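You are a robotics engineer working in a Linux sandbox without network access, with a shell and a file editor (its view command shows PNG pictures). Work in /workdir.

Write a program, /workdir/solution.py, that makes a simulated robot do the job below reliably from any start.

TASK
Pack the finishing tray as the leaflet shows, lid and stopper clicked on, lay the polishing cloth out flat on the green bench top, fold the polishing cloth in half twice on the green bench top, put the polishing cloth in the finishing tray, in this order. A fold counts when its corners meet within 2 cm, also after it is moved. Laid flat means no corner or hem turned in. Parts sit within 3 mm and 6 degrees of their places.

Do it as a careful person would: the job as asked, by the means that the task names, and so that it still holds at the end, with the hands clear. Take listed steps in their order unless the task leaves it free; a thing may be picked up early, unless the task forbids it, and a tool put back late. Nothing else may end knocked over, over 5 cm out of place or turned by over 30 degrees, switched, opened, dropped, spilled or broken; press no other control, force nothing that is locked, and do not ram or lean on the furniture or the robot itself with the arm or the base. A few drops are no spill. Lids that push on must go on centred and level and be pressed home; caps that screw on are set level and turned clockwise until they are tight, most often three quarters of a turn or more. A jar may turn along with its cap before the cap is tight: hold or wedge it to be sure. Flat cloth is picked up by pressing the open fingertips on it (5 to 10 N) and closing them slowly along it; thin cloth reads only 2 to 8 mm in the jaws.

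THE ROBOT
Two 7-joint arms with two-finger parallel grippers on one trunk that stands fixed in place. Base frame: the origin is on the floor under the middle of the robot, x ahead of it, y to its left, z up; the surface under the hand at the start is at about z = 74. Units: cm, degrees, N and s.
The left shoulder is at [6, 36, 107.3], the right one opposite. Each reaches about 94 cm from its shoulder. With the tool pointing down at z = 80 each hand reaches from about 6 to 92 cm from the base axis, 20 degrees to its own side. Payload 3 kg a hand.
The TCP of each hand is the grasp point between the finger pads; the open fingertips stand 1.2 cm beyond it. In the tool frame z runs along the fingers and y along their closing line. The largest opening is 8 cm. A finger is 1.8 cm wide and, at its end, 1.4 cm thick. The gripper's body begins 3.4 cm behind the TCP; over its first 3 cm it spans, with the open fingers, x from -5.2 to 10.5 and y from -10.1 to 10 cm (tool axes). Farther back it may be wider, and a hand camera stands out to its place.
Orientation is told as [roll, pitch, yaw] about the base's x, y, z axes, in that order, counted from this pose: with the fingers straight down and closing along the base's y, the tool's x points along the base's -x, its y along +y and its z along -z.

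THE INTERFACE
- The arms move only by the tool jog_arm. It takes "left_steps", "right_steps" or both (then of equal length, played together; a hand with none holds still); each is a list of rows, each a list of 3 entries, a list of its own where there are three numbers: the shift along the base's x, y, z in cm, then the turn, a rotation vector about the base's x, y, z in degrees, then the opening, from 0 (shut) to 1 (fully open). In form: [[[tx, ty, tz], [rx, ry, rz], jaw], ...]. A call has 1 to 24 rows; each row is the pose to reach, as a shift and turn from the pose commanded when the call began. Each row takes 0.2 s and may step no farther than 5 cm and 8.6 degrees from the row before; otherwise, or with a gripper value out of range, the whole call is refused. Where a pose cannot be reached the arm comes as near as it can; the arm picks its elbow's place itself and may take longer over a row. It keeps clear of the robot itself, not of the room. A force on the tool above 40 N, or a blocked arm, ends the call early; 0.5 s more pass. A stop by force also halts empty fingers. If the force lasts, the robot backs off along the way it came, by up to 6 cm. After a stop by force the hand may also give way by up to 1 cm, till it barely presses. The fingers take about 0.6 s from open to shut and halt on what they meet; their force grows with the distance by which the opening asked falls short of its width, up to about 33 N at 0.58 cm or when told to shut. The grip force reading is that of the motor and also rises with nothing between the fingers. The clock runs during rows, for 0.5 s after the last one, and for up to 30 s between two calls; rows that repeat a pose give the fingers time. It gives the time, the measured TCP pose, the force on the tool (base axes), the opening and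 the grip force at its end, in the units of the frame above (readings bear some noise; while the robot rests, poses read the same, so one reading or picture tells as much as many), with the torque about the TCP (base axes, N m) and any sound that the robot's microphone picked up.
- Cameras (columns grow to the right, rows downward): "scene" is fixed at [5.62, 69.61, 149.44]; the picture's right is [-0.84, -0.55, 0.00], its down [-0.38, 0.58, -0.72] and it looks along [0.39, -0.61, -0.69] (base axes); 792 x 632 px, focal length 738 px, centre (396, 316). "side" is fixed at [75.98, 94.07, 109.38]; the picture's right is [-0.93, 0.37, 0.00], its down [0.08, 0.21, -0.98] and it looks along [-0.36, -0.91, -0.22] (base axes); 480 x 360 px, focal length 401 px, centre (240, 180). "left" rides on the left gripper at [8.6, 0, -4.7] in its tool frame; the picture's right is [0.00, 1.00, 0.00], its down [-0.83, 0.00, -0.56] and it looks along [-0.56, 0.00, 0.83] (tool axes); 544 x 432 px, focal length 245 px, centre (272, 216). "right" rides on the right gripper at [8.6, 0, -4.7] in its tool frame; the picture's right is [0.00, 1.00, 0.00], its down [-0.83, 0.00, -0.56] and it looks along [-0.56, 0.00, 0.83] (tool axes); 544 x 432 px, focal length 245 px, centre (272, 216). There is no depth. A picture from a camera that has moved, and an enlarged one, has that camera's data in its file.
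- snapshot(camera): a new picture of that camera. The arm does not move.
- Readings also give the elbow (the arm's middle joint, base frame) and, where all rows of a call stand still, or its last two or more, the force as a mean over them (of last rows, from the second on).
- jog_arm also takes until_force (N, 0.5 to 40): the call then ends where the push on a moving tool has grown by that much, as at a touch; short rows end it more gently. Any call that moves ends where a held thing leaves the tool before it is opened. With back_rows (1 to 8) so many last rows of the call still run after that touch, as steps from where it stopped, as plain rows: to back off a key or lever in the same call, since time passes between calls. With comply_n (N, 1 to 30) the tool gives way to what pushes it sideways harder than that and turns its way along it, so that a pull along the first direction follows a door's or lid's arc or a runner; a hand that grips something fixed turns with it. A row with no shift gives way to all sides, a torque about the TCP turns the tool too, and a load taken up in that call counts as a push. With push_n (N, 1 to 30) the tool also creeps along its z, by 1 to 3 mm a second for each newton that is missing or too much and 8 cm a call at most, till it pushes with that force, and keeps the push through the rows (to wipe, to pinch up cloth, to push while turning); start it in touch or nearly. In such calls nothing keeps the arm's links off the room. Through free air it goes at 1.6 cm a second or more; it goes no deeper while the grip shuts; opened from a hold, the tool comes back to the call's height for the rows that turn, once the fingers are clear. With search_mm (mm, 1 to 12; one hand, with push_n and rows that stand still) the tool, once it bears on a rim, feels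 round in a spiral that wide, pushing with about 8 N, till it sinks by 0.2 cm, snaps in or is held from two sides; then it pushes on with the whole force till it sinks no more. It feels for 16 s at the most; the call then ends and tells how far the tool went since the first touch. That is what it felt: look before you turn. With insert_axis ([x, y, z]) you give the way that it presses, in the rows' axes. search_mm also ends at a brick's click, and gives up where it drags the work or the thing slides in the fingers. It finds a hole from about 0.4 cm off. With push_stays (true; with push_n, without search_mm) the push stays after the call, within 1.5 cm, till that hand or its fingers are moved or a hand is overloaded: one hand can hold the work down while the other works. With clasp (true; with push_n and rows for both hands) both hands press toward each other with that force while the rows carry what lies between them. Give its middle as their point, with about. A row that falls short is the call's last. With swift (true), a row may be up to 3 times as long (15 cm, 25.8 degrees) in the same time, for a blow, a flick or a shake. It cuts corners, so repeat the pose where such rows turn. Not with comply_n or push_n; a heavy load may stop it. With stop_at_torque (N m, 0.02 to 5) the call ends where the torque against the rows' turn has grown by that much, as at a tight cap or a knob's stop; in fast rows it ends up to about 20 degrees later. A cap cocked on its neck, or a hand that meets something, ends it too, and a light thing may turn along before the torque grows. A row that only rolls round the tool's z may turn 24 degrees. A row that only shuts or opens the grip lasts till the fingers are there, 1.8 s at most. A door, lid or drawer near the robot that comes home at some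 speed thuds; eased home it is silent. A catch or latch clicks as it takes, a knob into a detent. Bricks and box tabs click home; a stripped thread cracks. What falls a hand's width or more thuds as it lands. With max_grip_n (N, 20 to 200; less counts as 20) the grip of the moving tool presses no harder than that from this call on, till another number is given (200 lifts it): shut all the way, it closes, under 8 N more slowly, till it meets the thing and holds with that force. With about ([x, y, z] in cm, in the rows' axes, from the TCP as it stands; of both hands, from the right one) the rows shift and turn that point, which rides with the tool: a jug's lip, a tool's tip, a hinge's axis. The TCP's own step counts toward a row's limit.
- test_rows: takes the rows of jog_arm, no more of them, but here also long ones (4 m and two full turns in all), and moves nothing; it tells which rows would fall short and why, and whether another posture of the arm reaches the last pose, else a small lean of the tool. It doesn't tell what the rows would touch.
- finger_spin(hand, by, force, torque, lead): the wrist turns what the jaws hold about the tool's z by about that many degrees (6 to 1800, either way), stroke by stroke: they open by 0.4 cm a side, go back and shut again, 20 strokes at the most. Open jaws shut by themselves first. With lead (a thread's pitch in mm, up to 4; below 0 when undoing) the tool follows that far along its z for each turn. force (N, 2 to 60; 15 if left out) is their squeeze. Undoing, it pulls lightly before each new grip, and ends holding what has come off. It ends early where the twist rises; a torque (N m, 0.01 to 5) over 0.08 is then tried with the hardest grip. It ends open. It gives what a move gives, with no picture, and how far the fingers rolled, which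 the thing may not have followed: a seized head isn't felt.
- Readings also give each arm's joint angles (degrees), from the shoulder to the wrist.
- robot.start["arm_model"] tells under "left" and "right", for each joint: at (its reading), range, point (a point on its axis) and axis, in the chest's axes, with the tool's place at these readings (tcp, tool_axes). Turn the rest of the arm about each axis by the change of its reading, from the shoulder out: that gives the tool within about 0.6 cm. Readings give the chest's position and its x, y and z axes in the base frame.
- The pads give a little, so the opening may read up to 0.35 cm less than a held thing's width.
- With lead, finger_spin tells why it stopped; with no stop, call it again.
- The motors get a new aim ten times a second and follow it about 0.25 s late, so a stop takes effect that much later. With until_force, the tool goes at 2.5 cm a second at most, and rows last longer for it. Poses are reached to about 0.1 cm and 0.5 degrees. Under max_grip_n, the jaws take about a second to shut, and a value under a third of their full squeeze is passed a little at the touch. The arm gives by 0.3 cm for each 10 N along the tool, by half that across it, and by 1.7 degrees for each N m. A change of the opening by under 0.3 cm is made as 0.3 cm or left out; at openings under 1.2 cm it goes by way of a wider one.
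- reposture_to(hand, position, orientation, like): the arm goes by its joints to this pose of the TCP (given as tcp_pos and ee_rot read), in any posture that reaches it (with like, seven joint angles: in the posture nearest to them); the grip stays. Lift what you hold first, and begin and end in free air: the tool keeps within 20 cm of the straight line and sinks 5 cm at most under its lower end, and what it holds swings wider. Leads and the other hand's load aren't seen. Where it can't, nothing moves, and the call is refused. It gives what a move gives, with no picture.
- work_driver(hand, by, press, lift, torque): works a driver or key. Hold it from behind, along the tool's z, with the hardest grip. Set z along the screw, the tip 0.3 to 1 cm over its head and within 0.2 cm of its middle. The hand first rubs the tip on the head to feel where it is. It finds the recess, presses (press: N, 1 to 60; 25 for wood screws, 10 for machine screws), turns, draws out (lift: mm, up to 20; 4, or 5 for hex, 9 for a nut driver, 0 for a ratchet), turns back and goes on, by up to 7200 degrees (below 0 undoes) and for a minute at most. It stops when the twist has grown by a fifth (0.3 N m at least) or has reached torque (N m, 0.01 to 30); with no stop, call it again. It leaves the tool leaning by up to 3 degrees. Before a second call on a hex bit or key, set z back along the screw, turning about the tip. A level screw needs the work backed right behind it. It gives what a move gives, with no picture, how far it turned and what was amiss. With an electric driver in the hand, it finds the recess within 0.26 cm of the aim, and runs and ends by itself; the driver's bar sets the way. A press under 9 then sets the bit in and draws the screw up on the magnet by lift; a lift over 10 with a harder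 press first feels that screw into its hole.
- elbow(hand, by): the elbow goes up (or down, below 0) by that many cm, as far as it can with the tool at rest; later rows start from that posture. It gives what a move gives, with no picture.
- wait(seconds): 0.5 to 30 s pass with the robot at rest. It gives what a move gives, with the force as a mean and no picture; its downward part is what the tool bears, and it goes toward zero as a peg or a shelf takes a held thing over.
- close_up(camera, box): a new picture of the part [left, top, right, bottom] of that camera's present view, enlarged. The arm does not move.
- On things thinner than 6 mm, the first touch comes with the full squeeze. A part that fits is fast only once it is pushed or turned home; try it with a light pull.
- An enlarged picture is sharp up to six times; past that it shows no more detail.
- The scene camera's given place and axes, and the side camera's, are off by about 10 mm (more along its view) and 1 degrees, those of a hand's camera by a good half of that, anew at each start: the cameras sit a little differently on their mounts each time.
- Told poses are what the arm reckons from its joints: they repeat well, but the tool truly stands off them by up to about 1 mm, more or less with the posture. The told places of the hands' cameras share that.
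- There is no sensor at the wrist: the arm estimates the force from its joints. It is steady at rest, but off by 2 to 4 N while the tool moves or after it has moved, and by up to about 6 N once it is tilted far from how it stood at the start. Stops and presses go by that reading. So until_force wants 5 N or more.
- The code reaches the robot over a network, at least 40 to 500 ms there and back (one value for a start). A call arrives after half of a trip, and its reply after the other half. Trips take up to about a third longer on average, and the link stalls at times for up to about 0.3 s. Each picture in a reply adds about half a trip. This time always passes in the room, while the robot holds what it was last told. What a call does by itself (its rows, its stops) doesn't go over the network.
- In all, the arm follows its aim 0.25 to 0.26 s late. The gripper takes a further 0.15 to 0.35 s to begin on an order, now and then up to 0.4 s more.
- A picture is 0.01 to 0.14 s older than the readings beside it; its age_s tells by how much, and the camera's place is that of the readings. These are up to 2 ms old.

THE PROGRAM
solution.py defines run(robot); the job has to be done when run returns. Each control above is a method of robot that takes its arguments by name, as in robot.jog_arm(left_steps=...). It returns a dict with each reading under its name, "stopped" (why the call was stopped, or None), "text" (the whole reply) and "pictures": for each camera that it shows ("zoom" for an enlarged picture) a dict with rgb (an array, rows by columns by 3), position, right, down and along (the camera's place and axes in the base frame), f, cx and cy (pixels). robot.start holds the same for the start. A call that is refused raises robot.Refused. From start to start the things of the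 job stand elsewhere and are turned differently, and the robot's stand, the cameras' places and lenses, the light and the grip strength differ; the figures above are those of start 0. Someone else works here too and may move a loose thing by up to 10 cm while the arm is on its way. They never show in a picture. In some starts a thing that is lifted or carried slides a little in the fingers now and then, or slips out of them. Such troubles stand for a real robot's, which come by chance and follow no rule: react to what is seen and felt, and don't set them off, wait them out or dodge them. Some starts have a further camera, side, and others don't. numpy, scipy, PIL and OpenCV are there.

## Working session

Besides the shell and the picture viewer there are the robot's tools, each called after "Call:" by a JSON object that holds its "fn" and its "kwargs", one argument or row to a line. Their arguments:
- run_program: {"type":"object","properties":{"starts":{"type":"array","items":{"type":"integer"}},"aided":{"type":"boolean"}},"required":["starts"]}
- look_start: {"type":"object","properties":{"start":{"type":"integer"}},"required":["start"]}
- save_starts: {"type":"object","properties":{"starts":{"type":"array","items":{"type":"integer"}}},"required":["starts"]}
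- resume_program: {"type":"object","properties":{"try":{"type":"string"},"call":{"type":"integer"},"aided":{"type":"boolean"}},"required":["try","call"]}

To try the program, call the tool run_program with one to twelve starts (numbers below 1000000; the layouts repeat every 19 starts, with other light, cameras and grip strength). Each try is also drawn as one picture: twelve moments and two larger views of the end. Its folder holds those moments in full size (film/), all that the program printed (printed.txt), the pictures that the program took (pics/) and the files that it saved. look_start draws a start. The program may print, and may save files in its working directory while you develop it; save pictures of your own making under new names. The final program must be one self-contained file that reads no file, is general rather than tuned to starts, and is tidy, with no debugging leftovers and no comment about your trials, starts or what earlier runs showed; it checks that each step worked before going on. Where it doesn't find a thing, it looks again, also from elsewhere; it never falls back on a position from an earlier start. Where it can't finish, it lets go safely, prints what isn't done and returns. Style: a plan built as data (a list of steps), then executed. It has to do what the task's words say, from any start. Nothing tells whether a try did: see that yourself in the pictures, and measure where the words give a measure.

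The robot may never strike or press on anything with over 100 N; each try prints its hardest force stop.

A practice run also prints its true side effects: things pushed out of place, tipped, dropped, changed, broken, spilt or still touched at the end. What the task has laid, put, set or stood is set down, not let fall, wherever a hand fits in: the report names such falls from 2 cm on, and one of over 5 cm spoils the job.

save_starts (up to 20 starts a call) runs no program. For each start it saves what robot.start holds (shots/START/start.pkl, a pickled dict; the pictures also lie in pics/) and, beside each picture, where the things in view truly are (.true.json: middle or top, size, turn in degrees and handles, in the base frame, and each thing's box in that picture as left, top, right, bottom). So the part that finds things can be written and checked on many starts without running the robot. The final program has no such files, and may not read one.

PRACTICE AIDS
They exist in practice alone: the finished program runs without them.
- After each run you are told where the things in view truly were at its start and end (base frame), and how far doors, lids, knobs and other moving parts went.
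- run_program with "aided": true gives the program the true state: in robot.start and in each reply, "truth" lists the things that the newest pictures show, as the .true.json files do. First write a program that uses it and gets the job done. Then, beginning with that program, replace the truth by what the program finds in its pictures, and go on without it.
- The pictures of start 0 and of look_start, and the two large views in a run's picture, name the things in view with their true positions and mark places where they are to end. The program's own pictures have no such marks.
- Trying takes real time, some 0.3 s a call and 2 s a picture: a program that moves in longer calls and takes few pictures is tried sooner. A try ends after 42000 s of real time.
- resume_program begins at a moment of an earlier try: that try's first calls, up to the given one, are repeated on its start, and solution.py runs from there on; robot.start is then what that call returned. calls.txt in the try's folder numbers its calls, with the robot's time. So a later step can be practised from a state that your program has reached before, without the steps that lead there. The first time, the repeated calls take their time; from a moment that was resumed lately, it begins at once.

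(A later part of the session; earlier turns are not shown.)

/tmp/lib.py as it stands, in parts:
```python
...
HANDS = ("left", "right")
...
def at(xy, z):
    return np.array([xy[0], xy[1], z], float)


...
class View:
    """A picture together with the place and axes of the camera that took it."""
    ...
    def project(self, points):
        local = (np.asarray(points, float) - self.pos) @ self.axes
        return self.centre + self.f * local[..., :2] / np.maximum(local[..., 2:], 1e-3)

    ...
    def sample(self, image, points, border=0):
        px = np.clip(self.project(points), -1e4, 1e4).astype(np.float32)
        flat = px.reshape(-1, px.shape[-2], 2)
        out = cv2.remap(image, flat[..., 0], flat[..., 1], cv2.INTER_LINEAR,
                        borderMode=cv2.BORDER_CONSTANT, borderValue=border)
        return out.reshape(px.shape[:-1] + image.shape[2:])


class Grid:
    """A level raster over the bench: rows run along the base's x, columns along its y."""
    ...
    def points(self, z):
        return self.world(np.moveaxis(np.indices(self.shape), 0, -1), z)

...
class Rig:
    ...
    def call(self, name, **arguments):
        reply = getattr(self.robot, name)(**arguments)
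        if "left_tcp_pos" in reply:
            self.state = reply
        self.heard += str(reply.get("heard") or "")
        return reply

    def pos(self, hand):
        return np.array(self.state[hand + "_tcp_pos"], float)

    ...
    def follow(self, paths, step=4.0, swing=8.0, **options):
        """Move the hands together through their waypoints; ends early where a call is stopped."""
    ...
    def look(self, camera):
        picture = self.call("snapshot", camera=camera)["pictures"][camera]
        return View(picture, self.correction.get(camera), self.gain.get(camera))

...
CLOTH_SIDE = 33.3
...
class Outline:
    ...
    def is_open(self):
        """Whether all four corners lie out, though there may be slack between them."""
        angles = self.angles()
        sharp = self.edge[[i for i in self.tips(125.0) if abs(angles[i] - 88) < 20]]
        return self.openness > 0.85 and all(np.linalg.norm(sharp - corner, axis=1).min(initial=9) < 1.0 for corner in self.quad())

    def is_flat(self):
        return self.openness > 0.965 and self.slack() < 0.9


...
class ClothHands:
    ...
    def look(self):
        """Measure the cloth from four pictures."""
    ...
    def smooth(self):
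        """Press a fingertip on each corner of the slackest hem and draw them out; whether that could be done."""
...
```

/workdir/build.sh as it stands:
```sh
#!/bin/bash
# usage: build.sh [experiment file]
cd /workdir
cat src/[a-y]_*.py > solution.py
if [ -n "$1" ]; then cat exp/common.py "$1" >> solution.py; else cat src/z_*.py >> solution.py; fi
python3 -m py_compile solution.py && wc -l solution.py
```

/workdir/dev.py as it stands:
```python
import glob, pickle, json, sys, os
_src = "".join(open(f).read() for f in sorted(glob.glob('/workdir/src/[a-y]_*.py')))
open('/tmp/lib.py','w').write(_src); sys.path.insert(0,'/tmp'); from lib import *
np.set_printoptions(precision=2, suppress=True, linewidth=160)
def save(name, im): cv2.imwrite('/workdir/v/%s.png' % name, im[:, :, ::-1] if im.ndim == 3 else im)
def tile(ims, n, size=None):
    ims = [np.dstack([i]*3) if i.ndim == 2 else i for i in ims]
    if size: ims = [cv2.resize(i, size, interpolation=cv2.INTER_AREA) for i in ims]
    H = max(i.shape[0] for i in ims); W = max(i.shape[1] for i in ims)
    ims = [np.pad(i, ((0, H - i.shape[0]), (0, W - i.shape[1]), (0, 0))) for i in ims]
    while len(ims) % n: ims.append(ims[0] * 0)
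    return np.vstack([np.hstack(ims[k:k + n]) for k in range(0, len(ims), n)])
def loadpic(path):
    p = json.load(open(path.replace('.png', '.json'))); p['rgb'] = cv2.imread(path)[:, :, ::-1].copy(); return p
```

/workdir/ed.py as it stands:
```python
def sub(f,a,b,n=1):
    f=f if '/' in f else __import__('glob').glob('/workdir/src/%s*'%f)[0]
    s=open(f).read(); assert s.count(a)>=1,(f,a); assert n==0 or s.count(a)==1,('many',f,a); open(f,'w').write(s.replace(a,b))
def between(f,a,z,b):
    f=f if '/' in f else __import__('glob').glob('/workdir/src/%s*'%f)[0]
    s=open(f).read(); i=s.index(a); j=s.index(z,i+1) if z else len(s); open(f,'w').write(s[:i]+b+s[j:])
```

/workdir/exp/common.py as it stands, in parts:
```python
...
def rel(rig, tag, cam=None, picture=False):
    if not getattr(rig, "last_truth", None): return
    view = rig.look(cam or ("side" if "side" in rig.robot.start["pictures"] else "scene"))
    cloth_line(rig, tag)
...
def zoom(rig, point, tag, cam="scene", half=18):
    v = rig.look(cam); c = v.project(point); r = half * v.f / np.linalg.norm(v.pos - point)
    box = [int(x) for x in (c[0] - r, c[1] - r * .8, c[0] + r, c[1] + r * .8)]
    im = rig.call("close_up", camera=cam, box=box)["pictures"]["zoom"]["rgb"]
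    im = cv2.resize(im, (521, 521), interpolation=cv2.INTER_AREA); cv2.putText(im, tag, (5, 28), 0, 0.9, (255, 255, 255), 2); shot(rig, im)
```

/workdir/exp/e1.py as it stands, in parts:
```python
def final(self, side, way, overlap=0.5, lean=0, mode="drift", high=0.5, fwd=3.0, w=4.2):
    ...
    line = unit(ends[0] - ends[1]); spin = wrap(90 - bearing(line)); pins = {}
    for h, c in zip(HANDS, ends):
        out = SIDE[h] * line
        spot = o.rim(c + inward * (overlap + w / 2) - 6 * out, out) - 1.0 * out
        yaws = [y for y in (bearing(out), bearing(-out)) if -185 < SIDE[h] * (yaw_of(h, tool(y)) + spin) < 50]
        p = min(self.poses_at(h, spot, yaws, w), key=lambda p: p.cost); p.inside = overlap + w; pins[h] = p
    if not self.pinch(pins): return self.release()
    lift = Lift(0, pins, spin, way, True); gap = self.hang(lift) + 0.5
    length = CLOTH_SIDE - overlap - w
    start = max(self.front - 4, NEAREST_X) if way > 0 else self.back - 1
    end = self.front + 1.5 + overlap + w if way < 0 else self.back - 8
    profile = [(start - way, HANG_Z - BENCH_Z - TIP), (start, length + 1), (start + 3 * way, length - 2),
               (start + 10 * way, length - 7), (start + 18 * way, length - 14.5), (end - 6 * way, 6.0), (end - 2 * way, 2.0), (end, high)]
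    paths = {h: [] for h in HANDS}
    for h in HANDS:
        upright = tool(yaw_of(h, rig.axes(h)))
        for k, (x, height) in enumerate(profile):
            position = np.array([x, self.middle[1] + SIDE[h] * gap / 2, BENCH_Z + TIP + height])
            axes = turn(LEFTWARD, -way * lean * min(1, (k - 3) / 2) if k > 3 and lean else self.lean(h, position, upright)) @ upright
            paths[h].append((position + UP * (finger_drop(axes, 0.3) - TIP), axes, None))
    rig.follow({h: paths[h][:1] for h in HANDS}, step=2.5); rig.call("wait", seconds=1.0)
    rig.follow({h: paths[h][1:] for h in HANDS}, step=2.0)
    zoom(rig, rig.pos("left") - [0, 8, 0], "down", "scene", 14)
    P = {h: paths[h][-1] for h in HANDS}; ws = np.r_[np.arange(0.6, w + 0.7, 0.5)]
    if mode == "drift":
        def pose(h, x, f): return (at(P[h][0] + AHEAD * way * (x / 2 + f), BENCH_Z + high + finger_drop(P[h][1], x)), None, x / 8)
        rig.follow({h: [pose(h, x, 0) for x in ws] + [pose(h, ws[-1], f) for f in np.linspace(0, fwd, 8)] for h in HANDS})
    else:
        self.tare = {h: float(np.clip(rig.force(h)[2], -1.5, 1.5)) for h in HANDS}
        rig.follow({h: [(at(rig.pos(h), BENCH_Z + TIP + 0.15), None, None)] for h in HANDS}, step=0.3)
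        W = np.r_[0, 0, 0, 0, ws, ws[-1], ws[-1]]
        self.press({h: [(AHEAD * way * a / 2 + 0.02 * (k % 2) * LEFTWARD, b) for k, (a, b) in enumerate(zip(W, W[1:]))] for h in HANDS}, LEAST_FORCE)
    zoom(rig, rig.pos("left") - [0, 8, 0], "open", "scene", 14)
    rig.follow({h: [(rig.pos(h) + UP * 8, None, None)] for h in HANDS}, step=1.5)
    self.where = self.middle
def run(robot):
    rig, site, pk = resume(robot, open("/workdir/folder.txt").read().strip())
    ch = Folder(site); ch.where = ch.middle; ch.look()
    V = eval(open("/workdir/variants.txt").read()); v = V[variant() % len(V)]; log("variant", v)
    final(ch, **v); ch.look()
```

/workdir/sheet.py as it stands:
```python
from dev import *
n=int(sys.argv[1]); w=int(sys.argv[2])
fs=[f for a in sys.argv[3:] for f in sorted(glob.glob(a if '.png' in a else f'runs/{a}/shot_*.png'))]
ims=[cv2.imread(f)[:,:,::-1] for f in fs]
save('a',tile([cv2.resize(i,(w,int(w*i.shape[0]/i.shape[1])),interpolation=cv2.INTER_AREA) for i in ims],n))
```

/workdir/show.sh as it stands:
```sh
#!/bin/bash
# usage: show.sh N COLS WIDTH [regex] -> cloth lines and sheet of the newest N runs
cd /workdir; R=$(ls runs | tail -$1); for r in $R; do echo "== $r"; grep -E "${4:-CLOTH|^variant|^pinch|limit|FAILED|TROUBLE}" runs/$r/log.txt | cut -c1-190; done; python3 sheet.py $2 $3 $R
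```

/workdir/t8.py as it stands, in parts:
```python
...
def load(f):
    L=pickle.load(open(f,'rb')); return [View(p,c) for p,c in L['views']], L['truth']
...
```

View /workdir/v/a.png

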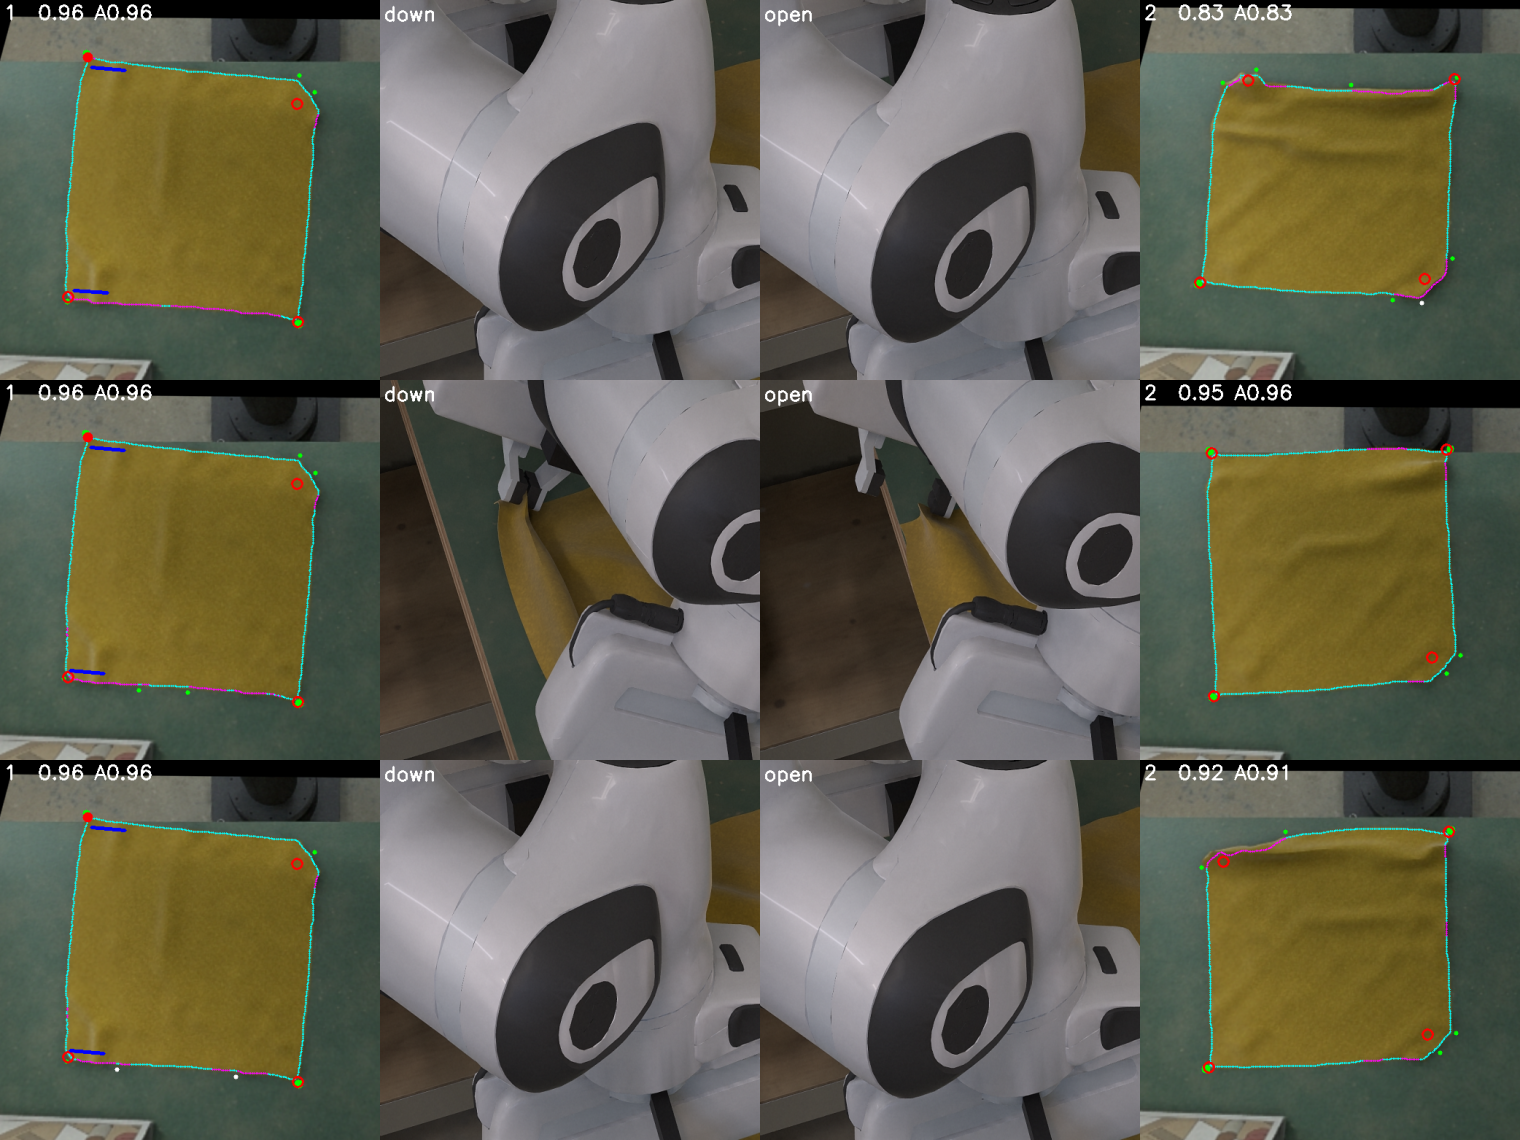

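```bash
cd /workdir && ls -l --time-style=full-iso runs/06[89]_start14/log.txt runs/070_start14/log.txt | cut -c30-; ls runs/069_start14/pics | grep png | tr '\n' ' '; python3 - <<'EOF'
from dev import *
ims=[]
for r in ('068','069','070'):
    f=sorted(glob.glob(f'runs/{r}_start14/pics/*side.png'))[-1]; v=View(loadpic(f)); c=v.project([56,0,100]).astype(int)
    ims.append(cv2.resize(v.rgb[max(c[1]-100,0):c[1]+100,c[0]-100:c[0]+100],(500,500),interpolation=cv2.INTER_CUBIC))
for f,p in (('runs/069_start14/look_01.pkl',(43,14)),('runs/069_start14/look_02.pkl',(66,14.5)),('runs/067_start14/look_11.pkl',(67.5,11))):
    L=pickle.load(open(f,'rb')); v=View(*L['views'][0]); g=Grid(np.array(p)-8,np.array(p)+8,.032); im=v.sample(v.rgb,g.points(74.3))
    ims.append(np.clip(im*1.6,0,255).astype(np.uint8))
save('a',tile(ims,3))
EOF
```

```text
 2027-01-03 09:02:13.426601021 +0000 runs/068_start14/log.txt
 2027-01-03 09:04:55.634607863 +0000 runs/069_start14/log.txt
 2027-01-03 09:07:42.106614885 +0000 runs/070_start14/log.txt
382_right.png 385_left.png 386_right.png 388_left.png 389_right.png 400_side.png 405_scene.png 406_zoom.png 408_scene.png 409_zoom.png 413_left.png 414_right.png 416_left.png 417_right.png 
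```

View /workdir/v/a.png

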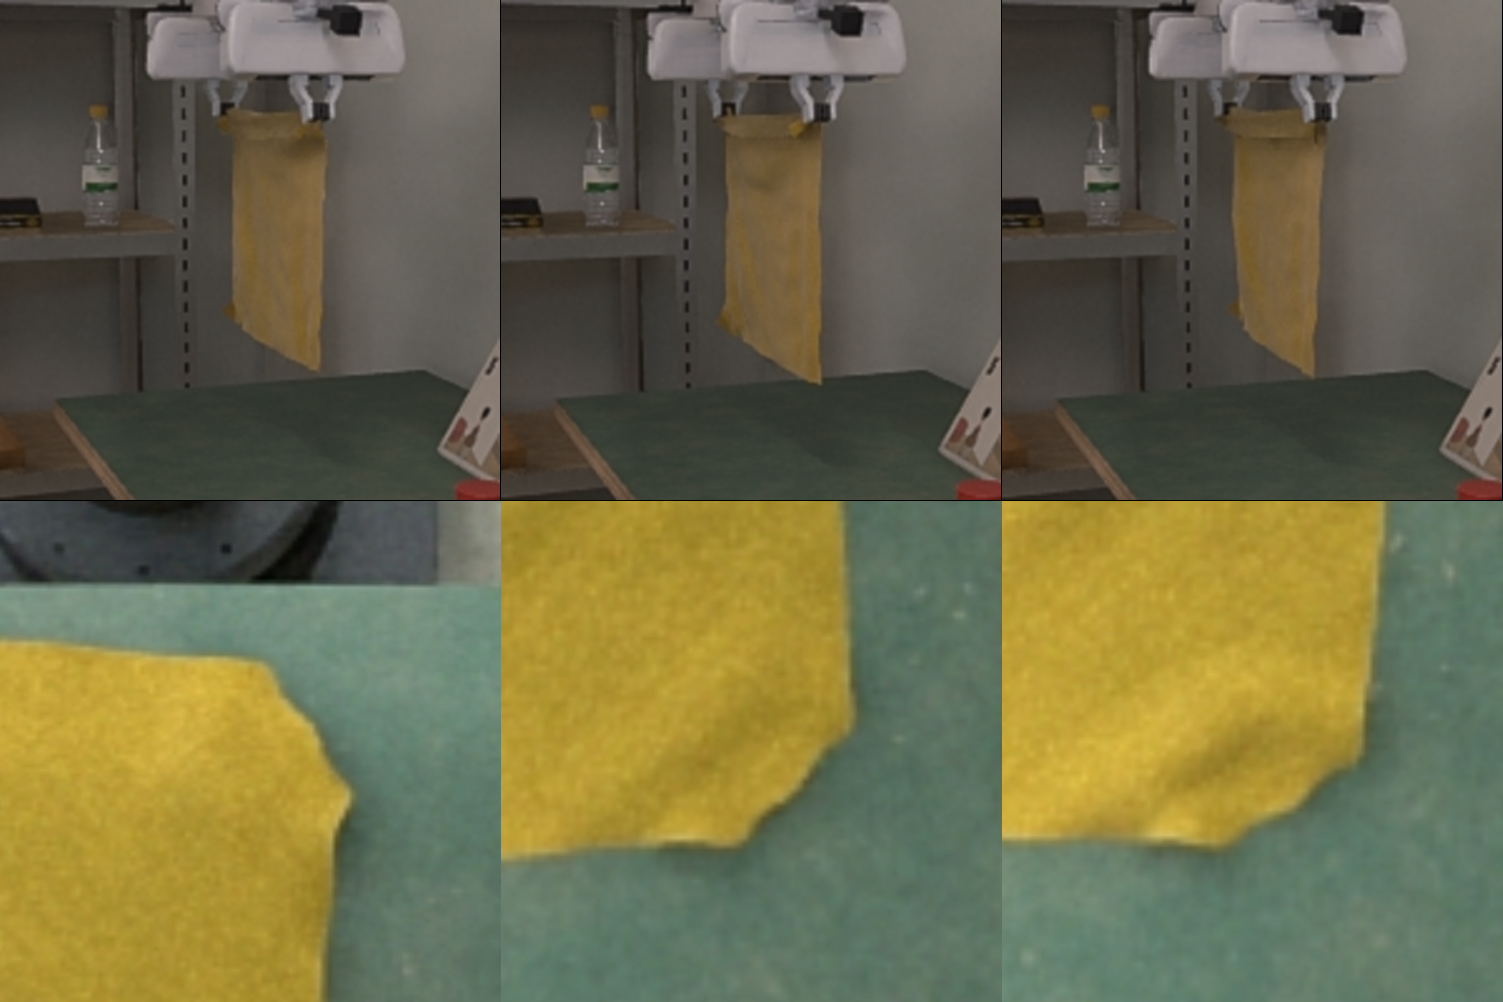

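```bash
cd /workdir && python3 - <<'EOF'
from ed import *
sub('exp/e1.py','''    length = CLOTH_SIDE - overlap - w
''','''    length = CLOTH_SIDE - overlap - w
    P0 = {h: rig.pos(h) for h in HANDS}
    for t in tests:
        if t[0] == "shake":
            d = np.array(t[1], float)
            rig.call("jog_arm", **{h + "_steps": [[(d * s).tolist(), [0, 0, 0], 0.0] for s in t[2]] for h in HANDS}, swift=True)
        else:
            a, b = (self.back - 3, self.front + 4)[::t[2]]
            rig.follow({h: [(np.array([x, P0[h][1], z]), None, None) for x, z in ((a, 75.2 + length + 2), (a - 5 * t[2], 75.2 + length - t[1] / 2), (a - 11 * t[2], 75.2 + length - t[1]), (b, 75.2 + length - t[1]), (P0[h][0], P0[h][2]))] for h in HANDS}, step=3.0)
        rig.call("wait", seconds=1.5); rel(rig, str(t[:2])); zoom(rig, at(self.middle, 95), str(t[:2]), "side", 20)
    if tests: raise SystemError
''')
sub('exp/e1.py','w=4.2):','w=4.2, tests=()):')
sub('exp/e1.py','    final(ch, **v); ch.look()','''    try: final(ch, **v); ch.look()
    except SystemError: pass''')
EOF
echo 0 > variant.txt
echo '[dict(side="right",way=-1,tests=[("shake",[0,0,-10],[1,0,1,0,1,0,0]),("shake",[6,0,0],[1,-1,1,-1,1,-1,0,0]),("shake",[7,0,0],[1,1,-1,-1,1,1,-1,-1,0,0])]), dict(side="right",way=-1,tests=[("brush",5,1),("brush",12,1),("brush",5,-1)])]' > variants.txt
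./build.sh exp/e1.py
```

```text
2265 solution.py
```

Call:
{"fn": "resume_program", "kwargs": {
  "try": "067_start14",
  "call": 336,
  "aided": true
}}

```text
start 14: the program ran to its end; ended at 777 s after 32 calls; force stops 0; side effects: polishing cloth is still touched; picture: runs/071_start14/film.png
truly, at the start (base frame, cm): wax tin middle [45.1, 26.6, 76.0], turned 66.0 degrees; teak oil bottle middle [44.7, 0.8, 78.1], turned -115.0 degrees; cork rubbing block middle [47.2, 14.4, 75.8], turned -6.0 degrees; wax tin lid middle [64.7, 3.3, 74.6], turned -106.0 degrees; bottle stopper middle [54.8, 17.4, 75.2], turned 38.0 degrees; polishing cloth middle [71.0, 27.2, 76.1], its own corners [[65.1, 31.7, 74.1], [60.6, 22.1, 74.1], [81.2, 25.7, 74.3], [74.6, 36.9, 74.1]], 23% lying open; green bench top top [68.5, -10.0, 74.0], turned -90.0 degrees; finishing tray top [53.5, -43.0, 74.6], turned -90.0 degrees; finishing tray middle [57.0, -43.0, 75.4], turned -90.0 degrees; leaflet middle [87.3, -27.1, 87.3], turned -92.0 degrees
truly, at the end (base frame, cm): wax tin middle [68.2, -35.3, 77.2], turned 29.0 degrees; teak oil bottle middle [68.2, -43.3, 79.3], turned -149.0 degrees; cork rubbing block middle [68.1, -50.7, 77.0], turned 90.0 degrees; wax tin lid middle [68.2, -35.3, 79.0], turned -130.0 degrees; bottle stopper middle [68.2, -43.3, 83.4], turned 0.0 degrees; polishing cloth middle [57.6, -0.2, 103.3], its own corners [[58.1, -17.2, 87.2], [57.2, -15.6, 113.1], [56.3, 17.2, 114.4], [55.4, 14.4, 88.4]], 6% lying open; green bench top top [68.5, -10.0, 74.0], turned -90.0 degrees; finishing tray top [53.5, -43.0, 74.6], turned -90.0 degrees
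```

Call:
{"fn": "resume_program", "kwargs": {
  "try": "067_start14",
  "call": 336,
  "aided": true
}}

```text
start 14: the program ran to its end; ended at 792 s after 35 calls; force stops 0; side effects: polishing cloth is still touched; picture: runs/072_start14/film.png
truly, at the start (base frame, cm): wax tin middle [45.1, 26.6, 76.0], turned 66.0 degrees; teak oil bottle middle [44.7, 0.8, 78.1], turned -115.0 degrees; cork rubbing block middle [47.2, 14.4, 75.8], turned -6.0 degrees; wax tin lid middle [64.7, 3.3, 74.6], turned -106.0 degrees; bottle stopper middle [54.8, 17.4, 75.2], turned 38.0 degrees; polishing cloth middle [71.0, 27.2, 76.1], its own corners [[65.1, 31.7, 74.1], [60.6, 22.1, 74.1], [81.2, 25.7, 74.3], [74.6, 36.9, 74.1]], 23% lying open; green bench top top [68.5, -10.0, 74.0], turned -90.0 degrees; finishing tray top [53.5, -43.0, 74.6], turned -90.0 degrees; finishing tray middle [57.0, -43.0, 75.4], turned -90.0 degrees; leaflet middle [87.3, -27.1, 87.3], turned -92.0 degrees
truly, at the end (base frame, cm): wax tin middle [68.2, -35.3, 77.2], turned 29.0 degrees; teak oil bottle middle [68.2, -43.3, 79.3], turned -149.0 degrees; cork rubbing block middle [68.1, -50.7, 77.0], turned 90.0 degrees; wax tin lid middle [68.2, -35.3, 79.0], turned -130.0 degrees; bottle stopper middle [68.2, -43.3, 83.4], turned 0.0 degrees; polishing cloth middle [57.3, -0.4, 103.6], its own corners [[55.7, -17.2, 87.7], [57.1, -15.7, 113.3], [56.3, 17.1, 114.5], [55.0, 13.8, 89.0]], 6% lying open; green bench top top [68.5, -10.0, 74.0], turned -90.0 degrees; finishing tray top [53.5, -43.0, 74.6], turned -90.0 degrees
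```

```bash
cd /workdir; ./show.sh 2 4 330
```

```text
== 071_start14
CLOTH #7 look1  A0.96 slack 2.5 ext [33.1 33.4] 73.3,14.3,0.1 69.9,-17.2,0.1 37.0,-14.5,0.8 43.4,14.2,0.1 | pairs 29.4 29.9 top 1.0 open 0.96
variant {'side': 'right', 'way': -1, 'tests': [('shake', [0, 0, -10], [1, 0, 1, 0, 1, 0, 0]), ('shake', [6, 0, 0], [1, -1, 1, -1, 1, -1, 0, 0]), ('shake', [7, 0, 0], [1, 1, -1, -1, 1, 1, -1,
pinch left stretch 50 tare -0.9 z 0.07 w 0.20 right stretch 55 tare 1.5 z 0.04 w 0.20
CLOTH #17 hang gap 31.7 56.6,-17.3,13.5 56.5,-15.7,39.3 56.1,17.1,40.5 55.2,13.6,15.0 | pairs 25.8 25.8 top 43.3 open 0.06
CLOTH #20 ('shake', [0, 0, -10]) 56.8,-17.2,13.4 56.5,-15.7,39.3 56.2,17.1,40.4 54.9,14.0,14.6 | pairs 25.9 26.0 top 43.3 open 0.05
CLOTH #25 ('shake', [6, 0, 0]) 57.7,-17.2,13.2 56.8,-15.7,39.1 56.2,17.2,40.4 55.3,14.4,14.4 | pairs 26.0 26.2 top 43.3 open 0.06
CLOTH #30 ('shake', [7, 0, 0]) 58.5,-17.2,13.2 57.2,-15.6,39.1 56.3,17.2,40.4 56.1,14.4,14.3 | pairs 26.0 26.3 top 43.3 open 0.08
== 072_start14
CLOTH #7 look1  A0.96 slack 2.5 ext [33.1 33.4] 73.3,14.3,0.1 69.9,-17.2,0.1 37.0,-14.5,0.8 43.4,14.2,0.1 | pairs 29.4 29.9 top 1.0 open 0.96
variant {'side': 'right', 'way': -1, 'tests': [('brush', 5, 1), ('brush', 12, 1), ('brush', 5, -1)]}
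pinch left stretch 50 tare 0.4 z 0.07 w 0.20 right stretch 55 tare 1.5 z 0.04 w 0.20
CLOTH #17 hang gap 31.8 56.9,-17.3,13.7 56.8,-15.7,39.3 56.3,17.2,40.5 55.3,13.6,15.1 | pairs 25.7 25.7 top 43.3 open 0.06
CLOTH #21 ('brush', 5) 57.8,-17.3,13.7 57.1,-15.7,39.3 56.4,17.2,40.4 55.5,13.5,15.1 | pairs 25.6 25.7 top 43.3 open 0.06
CLOTH #27 ('brush', 12) 58.1,-17.3,13.5 56.9,-15.6,39.2 56.2,17.2,40.4 55.5,13.8,14.9 | pairs 25.7 25.8 top 43.2 open 0.06
CLOTH #33 ('brush', 5) 55.6,-17.2,13.7 57.1,-15.7,39.3 56.3,17.1,40.5 54.9,13.8,15.1 | pairs 25.7 25.7 top 43.3 open 0.06
```

View /workdir/v/a.png

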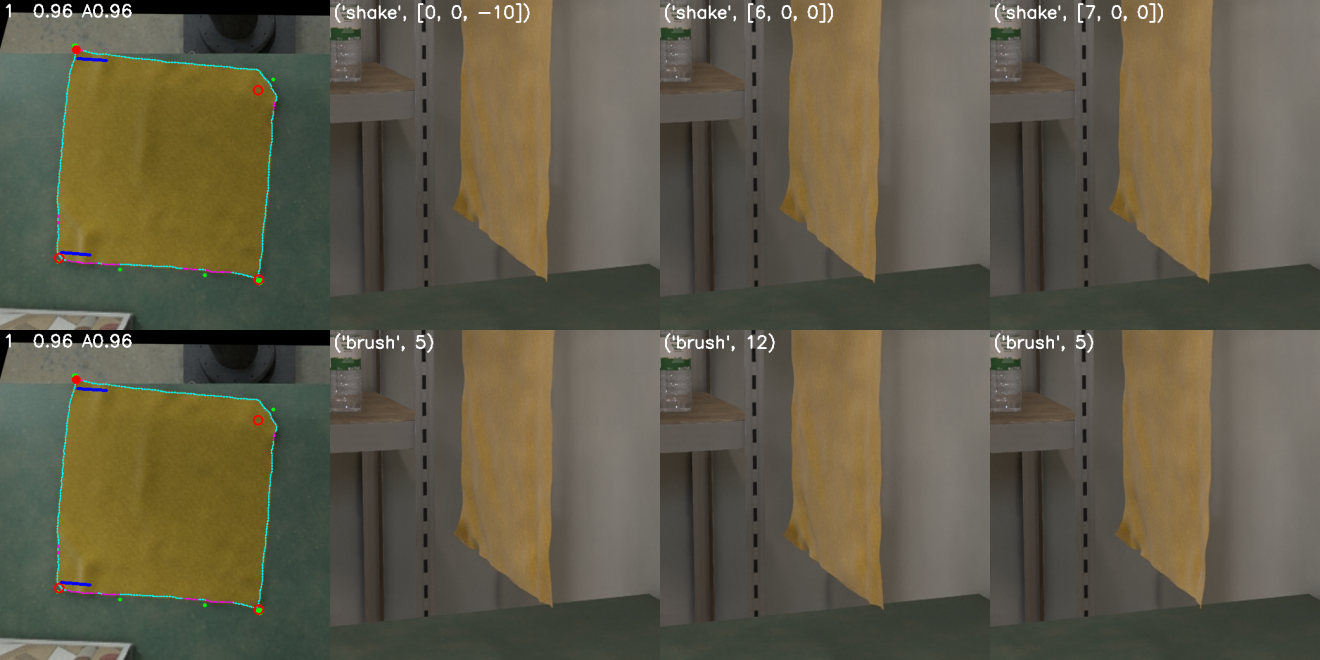

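```bash
cd /workdir && python3 - <<'EOF'
from ed import *
sub('exp/e1.py','tests=()):','tests=(), flip=False):')
sub('exp/e1.py','''    start = max(''','''    if flip: way = -way
    start = max(''')
sub('exp/e1.py','''else self.back - 8
''','''else self.front + 2 + length
''')
sub('exp/e1.py','''    paths = {h: [] for h in HANDS}
''','''    if way > 0: profile[1:5] = [(start, length - 6), (start + 5, length - 10), (start + 12, length - 15), (start + 18, length - 18)]
    paths = {h: [] for h in HANDS}
''')
sub('exp/e1.py','''    zoom(rig, rig.pos("left") - [0, 8, 0], "down", "scene", 14)
''','')
sub('exp/e1.py','''    zoom(rig, rig.pos("left") - [0, 8, 0], "open", "scene", 14)
''','')
sub('exp/e1.py','''    try: final(ch, **v); ch.look()
''','''    try:
        final(ch, **v); o = ch.look(); zoom(rig, at(ch.middle, 75), "end", "side", 22)
        if o.is_open() and not o.is_flat(): ch.smooth(); ch.look()
''')
EOF
echo 0 > variant.txt
echo '[dict(side="right",way=1,lean=30), dict(side="right",way=-1,lean=30,flip=True)]' > variants.txt
./build.sh exp/e1.py
```

```text
2267 solution.py
```

Call:
{"fn": "resume_program", "kwargs": {
  "try": "067_start14",
  "call": 336,
  "aided": true
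}}

```text
start 14: the program ran to its end; ended at 791 s after 32 calls; force stops 0; side effects: none; picture: runs/073_start14/film.png
truly, at the start (base frame, cm): wax tin middle [45.1, 26.6, 76.0], turned 66.0 degrees; teak oil bottle middle [44.7, 0.8, 78.1], turned -115.0 degrees; cork rubbing block middle [47.2, 14.4, 75.8], turned -6.0 degrees; wax tin lid middle [64.7, 3.3, 74.6], turned -106.0 degrees; bottle stopper middle [54.8, 17.4, 75.2], turned 38.0 degrees; polishing cloth middle [71.0, 27.2, 76.1], its own corners [[65.1, 31.7, 74.1], [60.6, 22.1, 74.1], [81.2, 25.7, 74.3], [74.6, 36.9, 74.1]], 23% lying open; green bench top top [68.5, -10.0, 74.0], turned -90.0 degrees; finishing tray top [53.5, -43.0, 74.6], turned -90.0 degrees; finishing tray middle [57.0, -43.0, 75.4], turned -90.0 degrees; leaflet middle [87.3, -27.1, 87.3], turned -92.0 degrees
truly, at the end (base frame, cm): wax tin middle [68.2, -35.3, 77.2], turned 29.0 degrees; teak oil bottle middle [68.2, -43.3, 79.3], turned -149.0 degrees; cork rubbing block middle [68.1, -50.7, 77.0], turned 90.0 degrees; wax tin lid middle [68.2, -35.3, 79.0], turned -130.0 degrees; bottle stopper middle [68.2, -43.3, 83.4], turned 0.0 degrees; polishing cloth middle [58.6, 0.0, 74.2], its own corners [[43.0, 17.8, 74.1], [71.8, 11.4, 74.5], [74.5, -16.8, 74.2], [41.7, -15.4, 74.1]], 96% lying open; green bench top top [68.5, -10.0, 74.0], turned -90.0 degrees; finishing tray top [53.5, -43.0, 74.6], turned -90.0 degrees
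```

Call:
{"fn": "resume_program", "kwargs": {
  "try": "067_start14",
  "call": 336,
  "aided": true
}}

```text
start 14: the program ran to its end; ended at 790 s after 32 calls; force stops 0; side effects: none; picture: runs/074_start14/film.png
truly, at the start (base frame, cm): wax tin middle [45.1, 26.6, 76.0], turned 66.0 degrees; teak oil bottle middle [44.7, 0.8, 78.1], turned -115.0 degrees; cork rubbing block middle [47.2, 14.4, 75.8], turned -6.0 degrees; wax tin lid middle [64.7, 3.3, 74.6], turned -106.0 degrees; bottle stopper middle [54.8, 17.4, 75.2], turned 38.0 degrees; polishing cloth middle [71.0, 27.2, 76.1], its own corners [[65.1, 31.7, 74.1], [60.6, 22.1, 74.1], [81.2, 25.7, 74.3], [74.6, 36.9, 74.1]], 23% lying open; green bench top top [68.5, -10.0, 74.0], turned -90.0 degrees; finishing tray top [53.5, -43.0, 74.6], turned -90.0 degrees; finishing tray middle [57.0, -43.0, 75.4], turned -90.0 degrees; leaflet middle [87.3, -27.1, 87.3], turned -92.0 degrees
truly, at the end (base frame, cm): wax tin middle [68.2, -35.3, 77.2], turned 29.0 degrees; teak oil bottle middle [68.2, -43.3, 79.3], turned -149.0 degrees; cork rubbing block middle [68.1, -50.7, 77.0], turned 90.0 degrees; wax tin lid middle [68.2, -35.3, 79.0], turned -130.0 degrees; bottle stopper middle [68.2, -43.3, 83.4], turned 0.0 degrees; polishing cloth middle [58.7, 0.6, 74.2], its own corners [[41.6, -15.4, 74.2], [67.4, -13.9, 74.3], [71.5, 16.2, 75.2], [45.9, 15.9, 76.3]], 88% lying open; green bench top top [68.5, -10.0, 74.0], turned -90.0 degrees; finishing tray top [53.5, -43.0, 74.6], turned -90.0 degrees
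```

```bash
cd /workdir; ./show.sh 2 4 400
```

```text
== 073_start14
CLOTH #7 look1  A0.96 slack 2.6 ext [33.1 33.4] 73.3,14.3,0.1 69.9,-17.2,0.1 37.0,-14.5,0.8 43.4,14.2,0.1 | pairs 29.4 29.9 top 1.0 open 0.96
variant {'side': 'right', 'way': 1, 'lean': 30}
pinch left stretch 67 tare -0.8 z 0.03 w 0.23 right stretch 34 tare 0.4 z 0.06 w 0.20
CLOTH #17 hang gap 31.0 57.3,16.3,14.2 57.7,16.3,39.9 58.8,-16.7,41.2 58.9,-14.9,16.7 | pairs 24.6 25.7 top 43.1 open 0.10
CLOTH #30 look2  A0.96 slack 3.4 ext [33.1 33.5] 43.0,17.8,0.1 71.8,11.4,0.5 74.5,-16.8,0.2 41.7,-15.4,0.1 | pairs 28.3 29.5 top 1.5 open 0.96
== 074_start14
CLOTH #7 look1  A0.96 slack 2.5 ext [33.1 33.4] 73.3,14.3,0.1 69.9,-17.2,0.1 37.0,-14.5,0.8 43.4,14.2,0.1 | pairs 29.4 29.9 top 1.0 open 0.96
variant {'side': 'right', 'way': -1, 'lean': 30, 'flip': True}
pinch left stretch 50 tare -0.5 z 0.07 w 0.23 right stretch 55 tare 1.5 z 0.02 w 0.20
CLOTH #17 hang gap 31.9 56.7,-17.4,13.5 57.0,-15.7,39.3 56.1,17.1,40.5 55.1,13.5,15.0 | pairs 25.8 25.9 top 43.1 open 0.06
CLOTH #30 look2  A0.88 slack 3.5 ext [30.5 33.5] 41.6,-15.4,0.2 67.4,-13.9,0.3 71.5,16.2,1.2 45.9,15.9,2.3 | pairs 25.6 25.8 top 2.3 open 0.88
```

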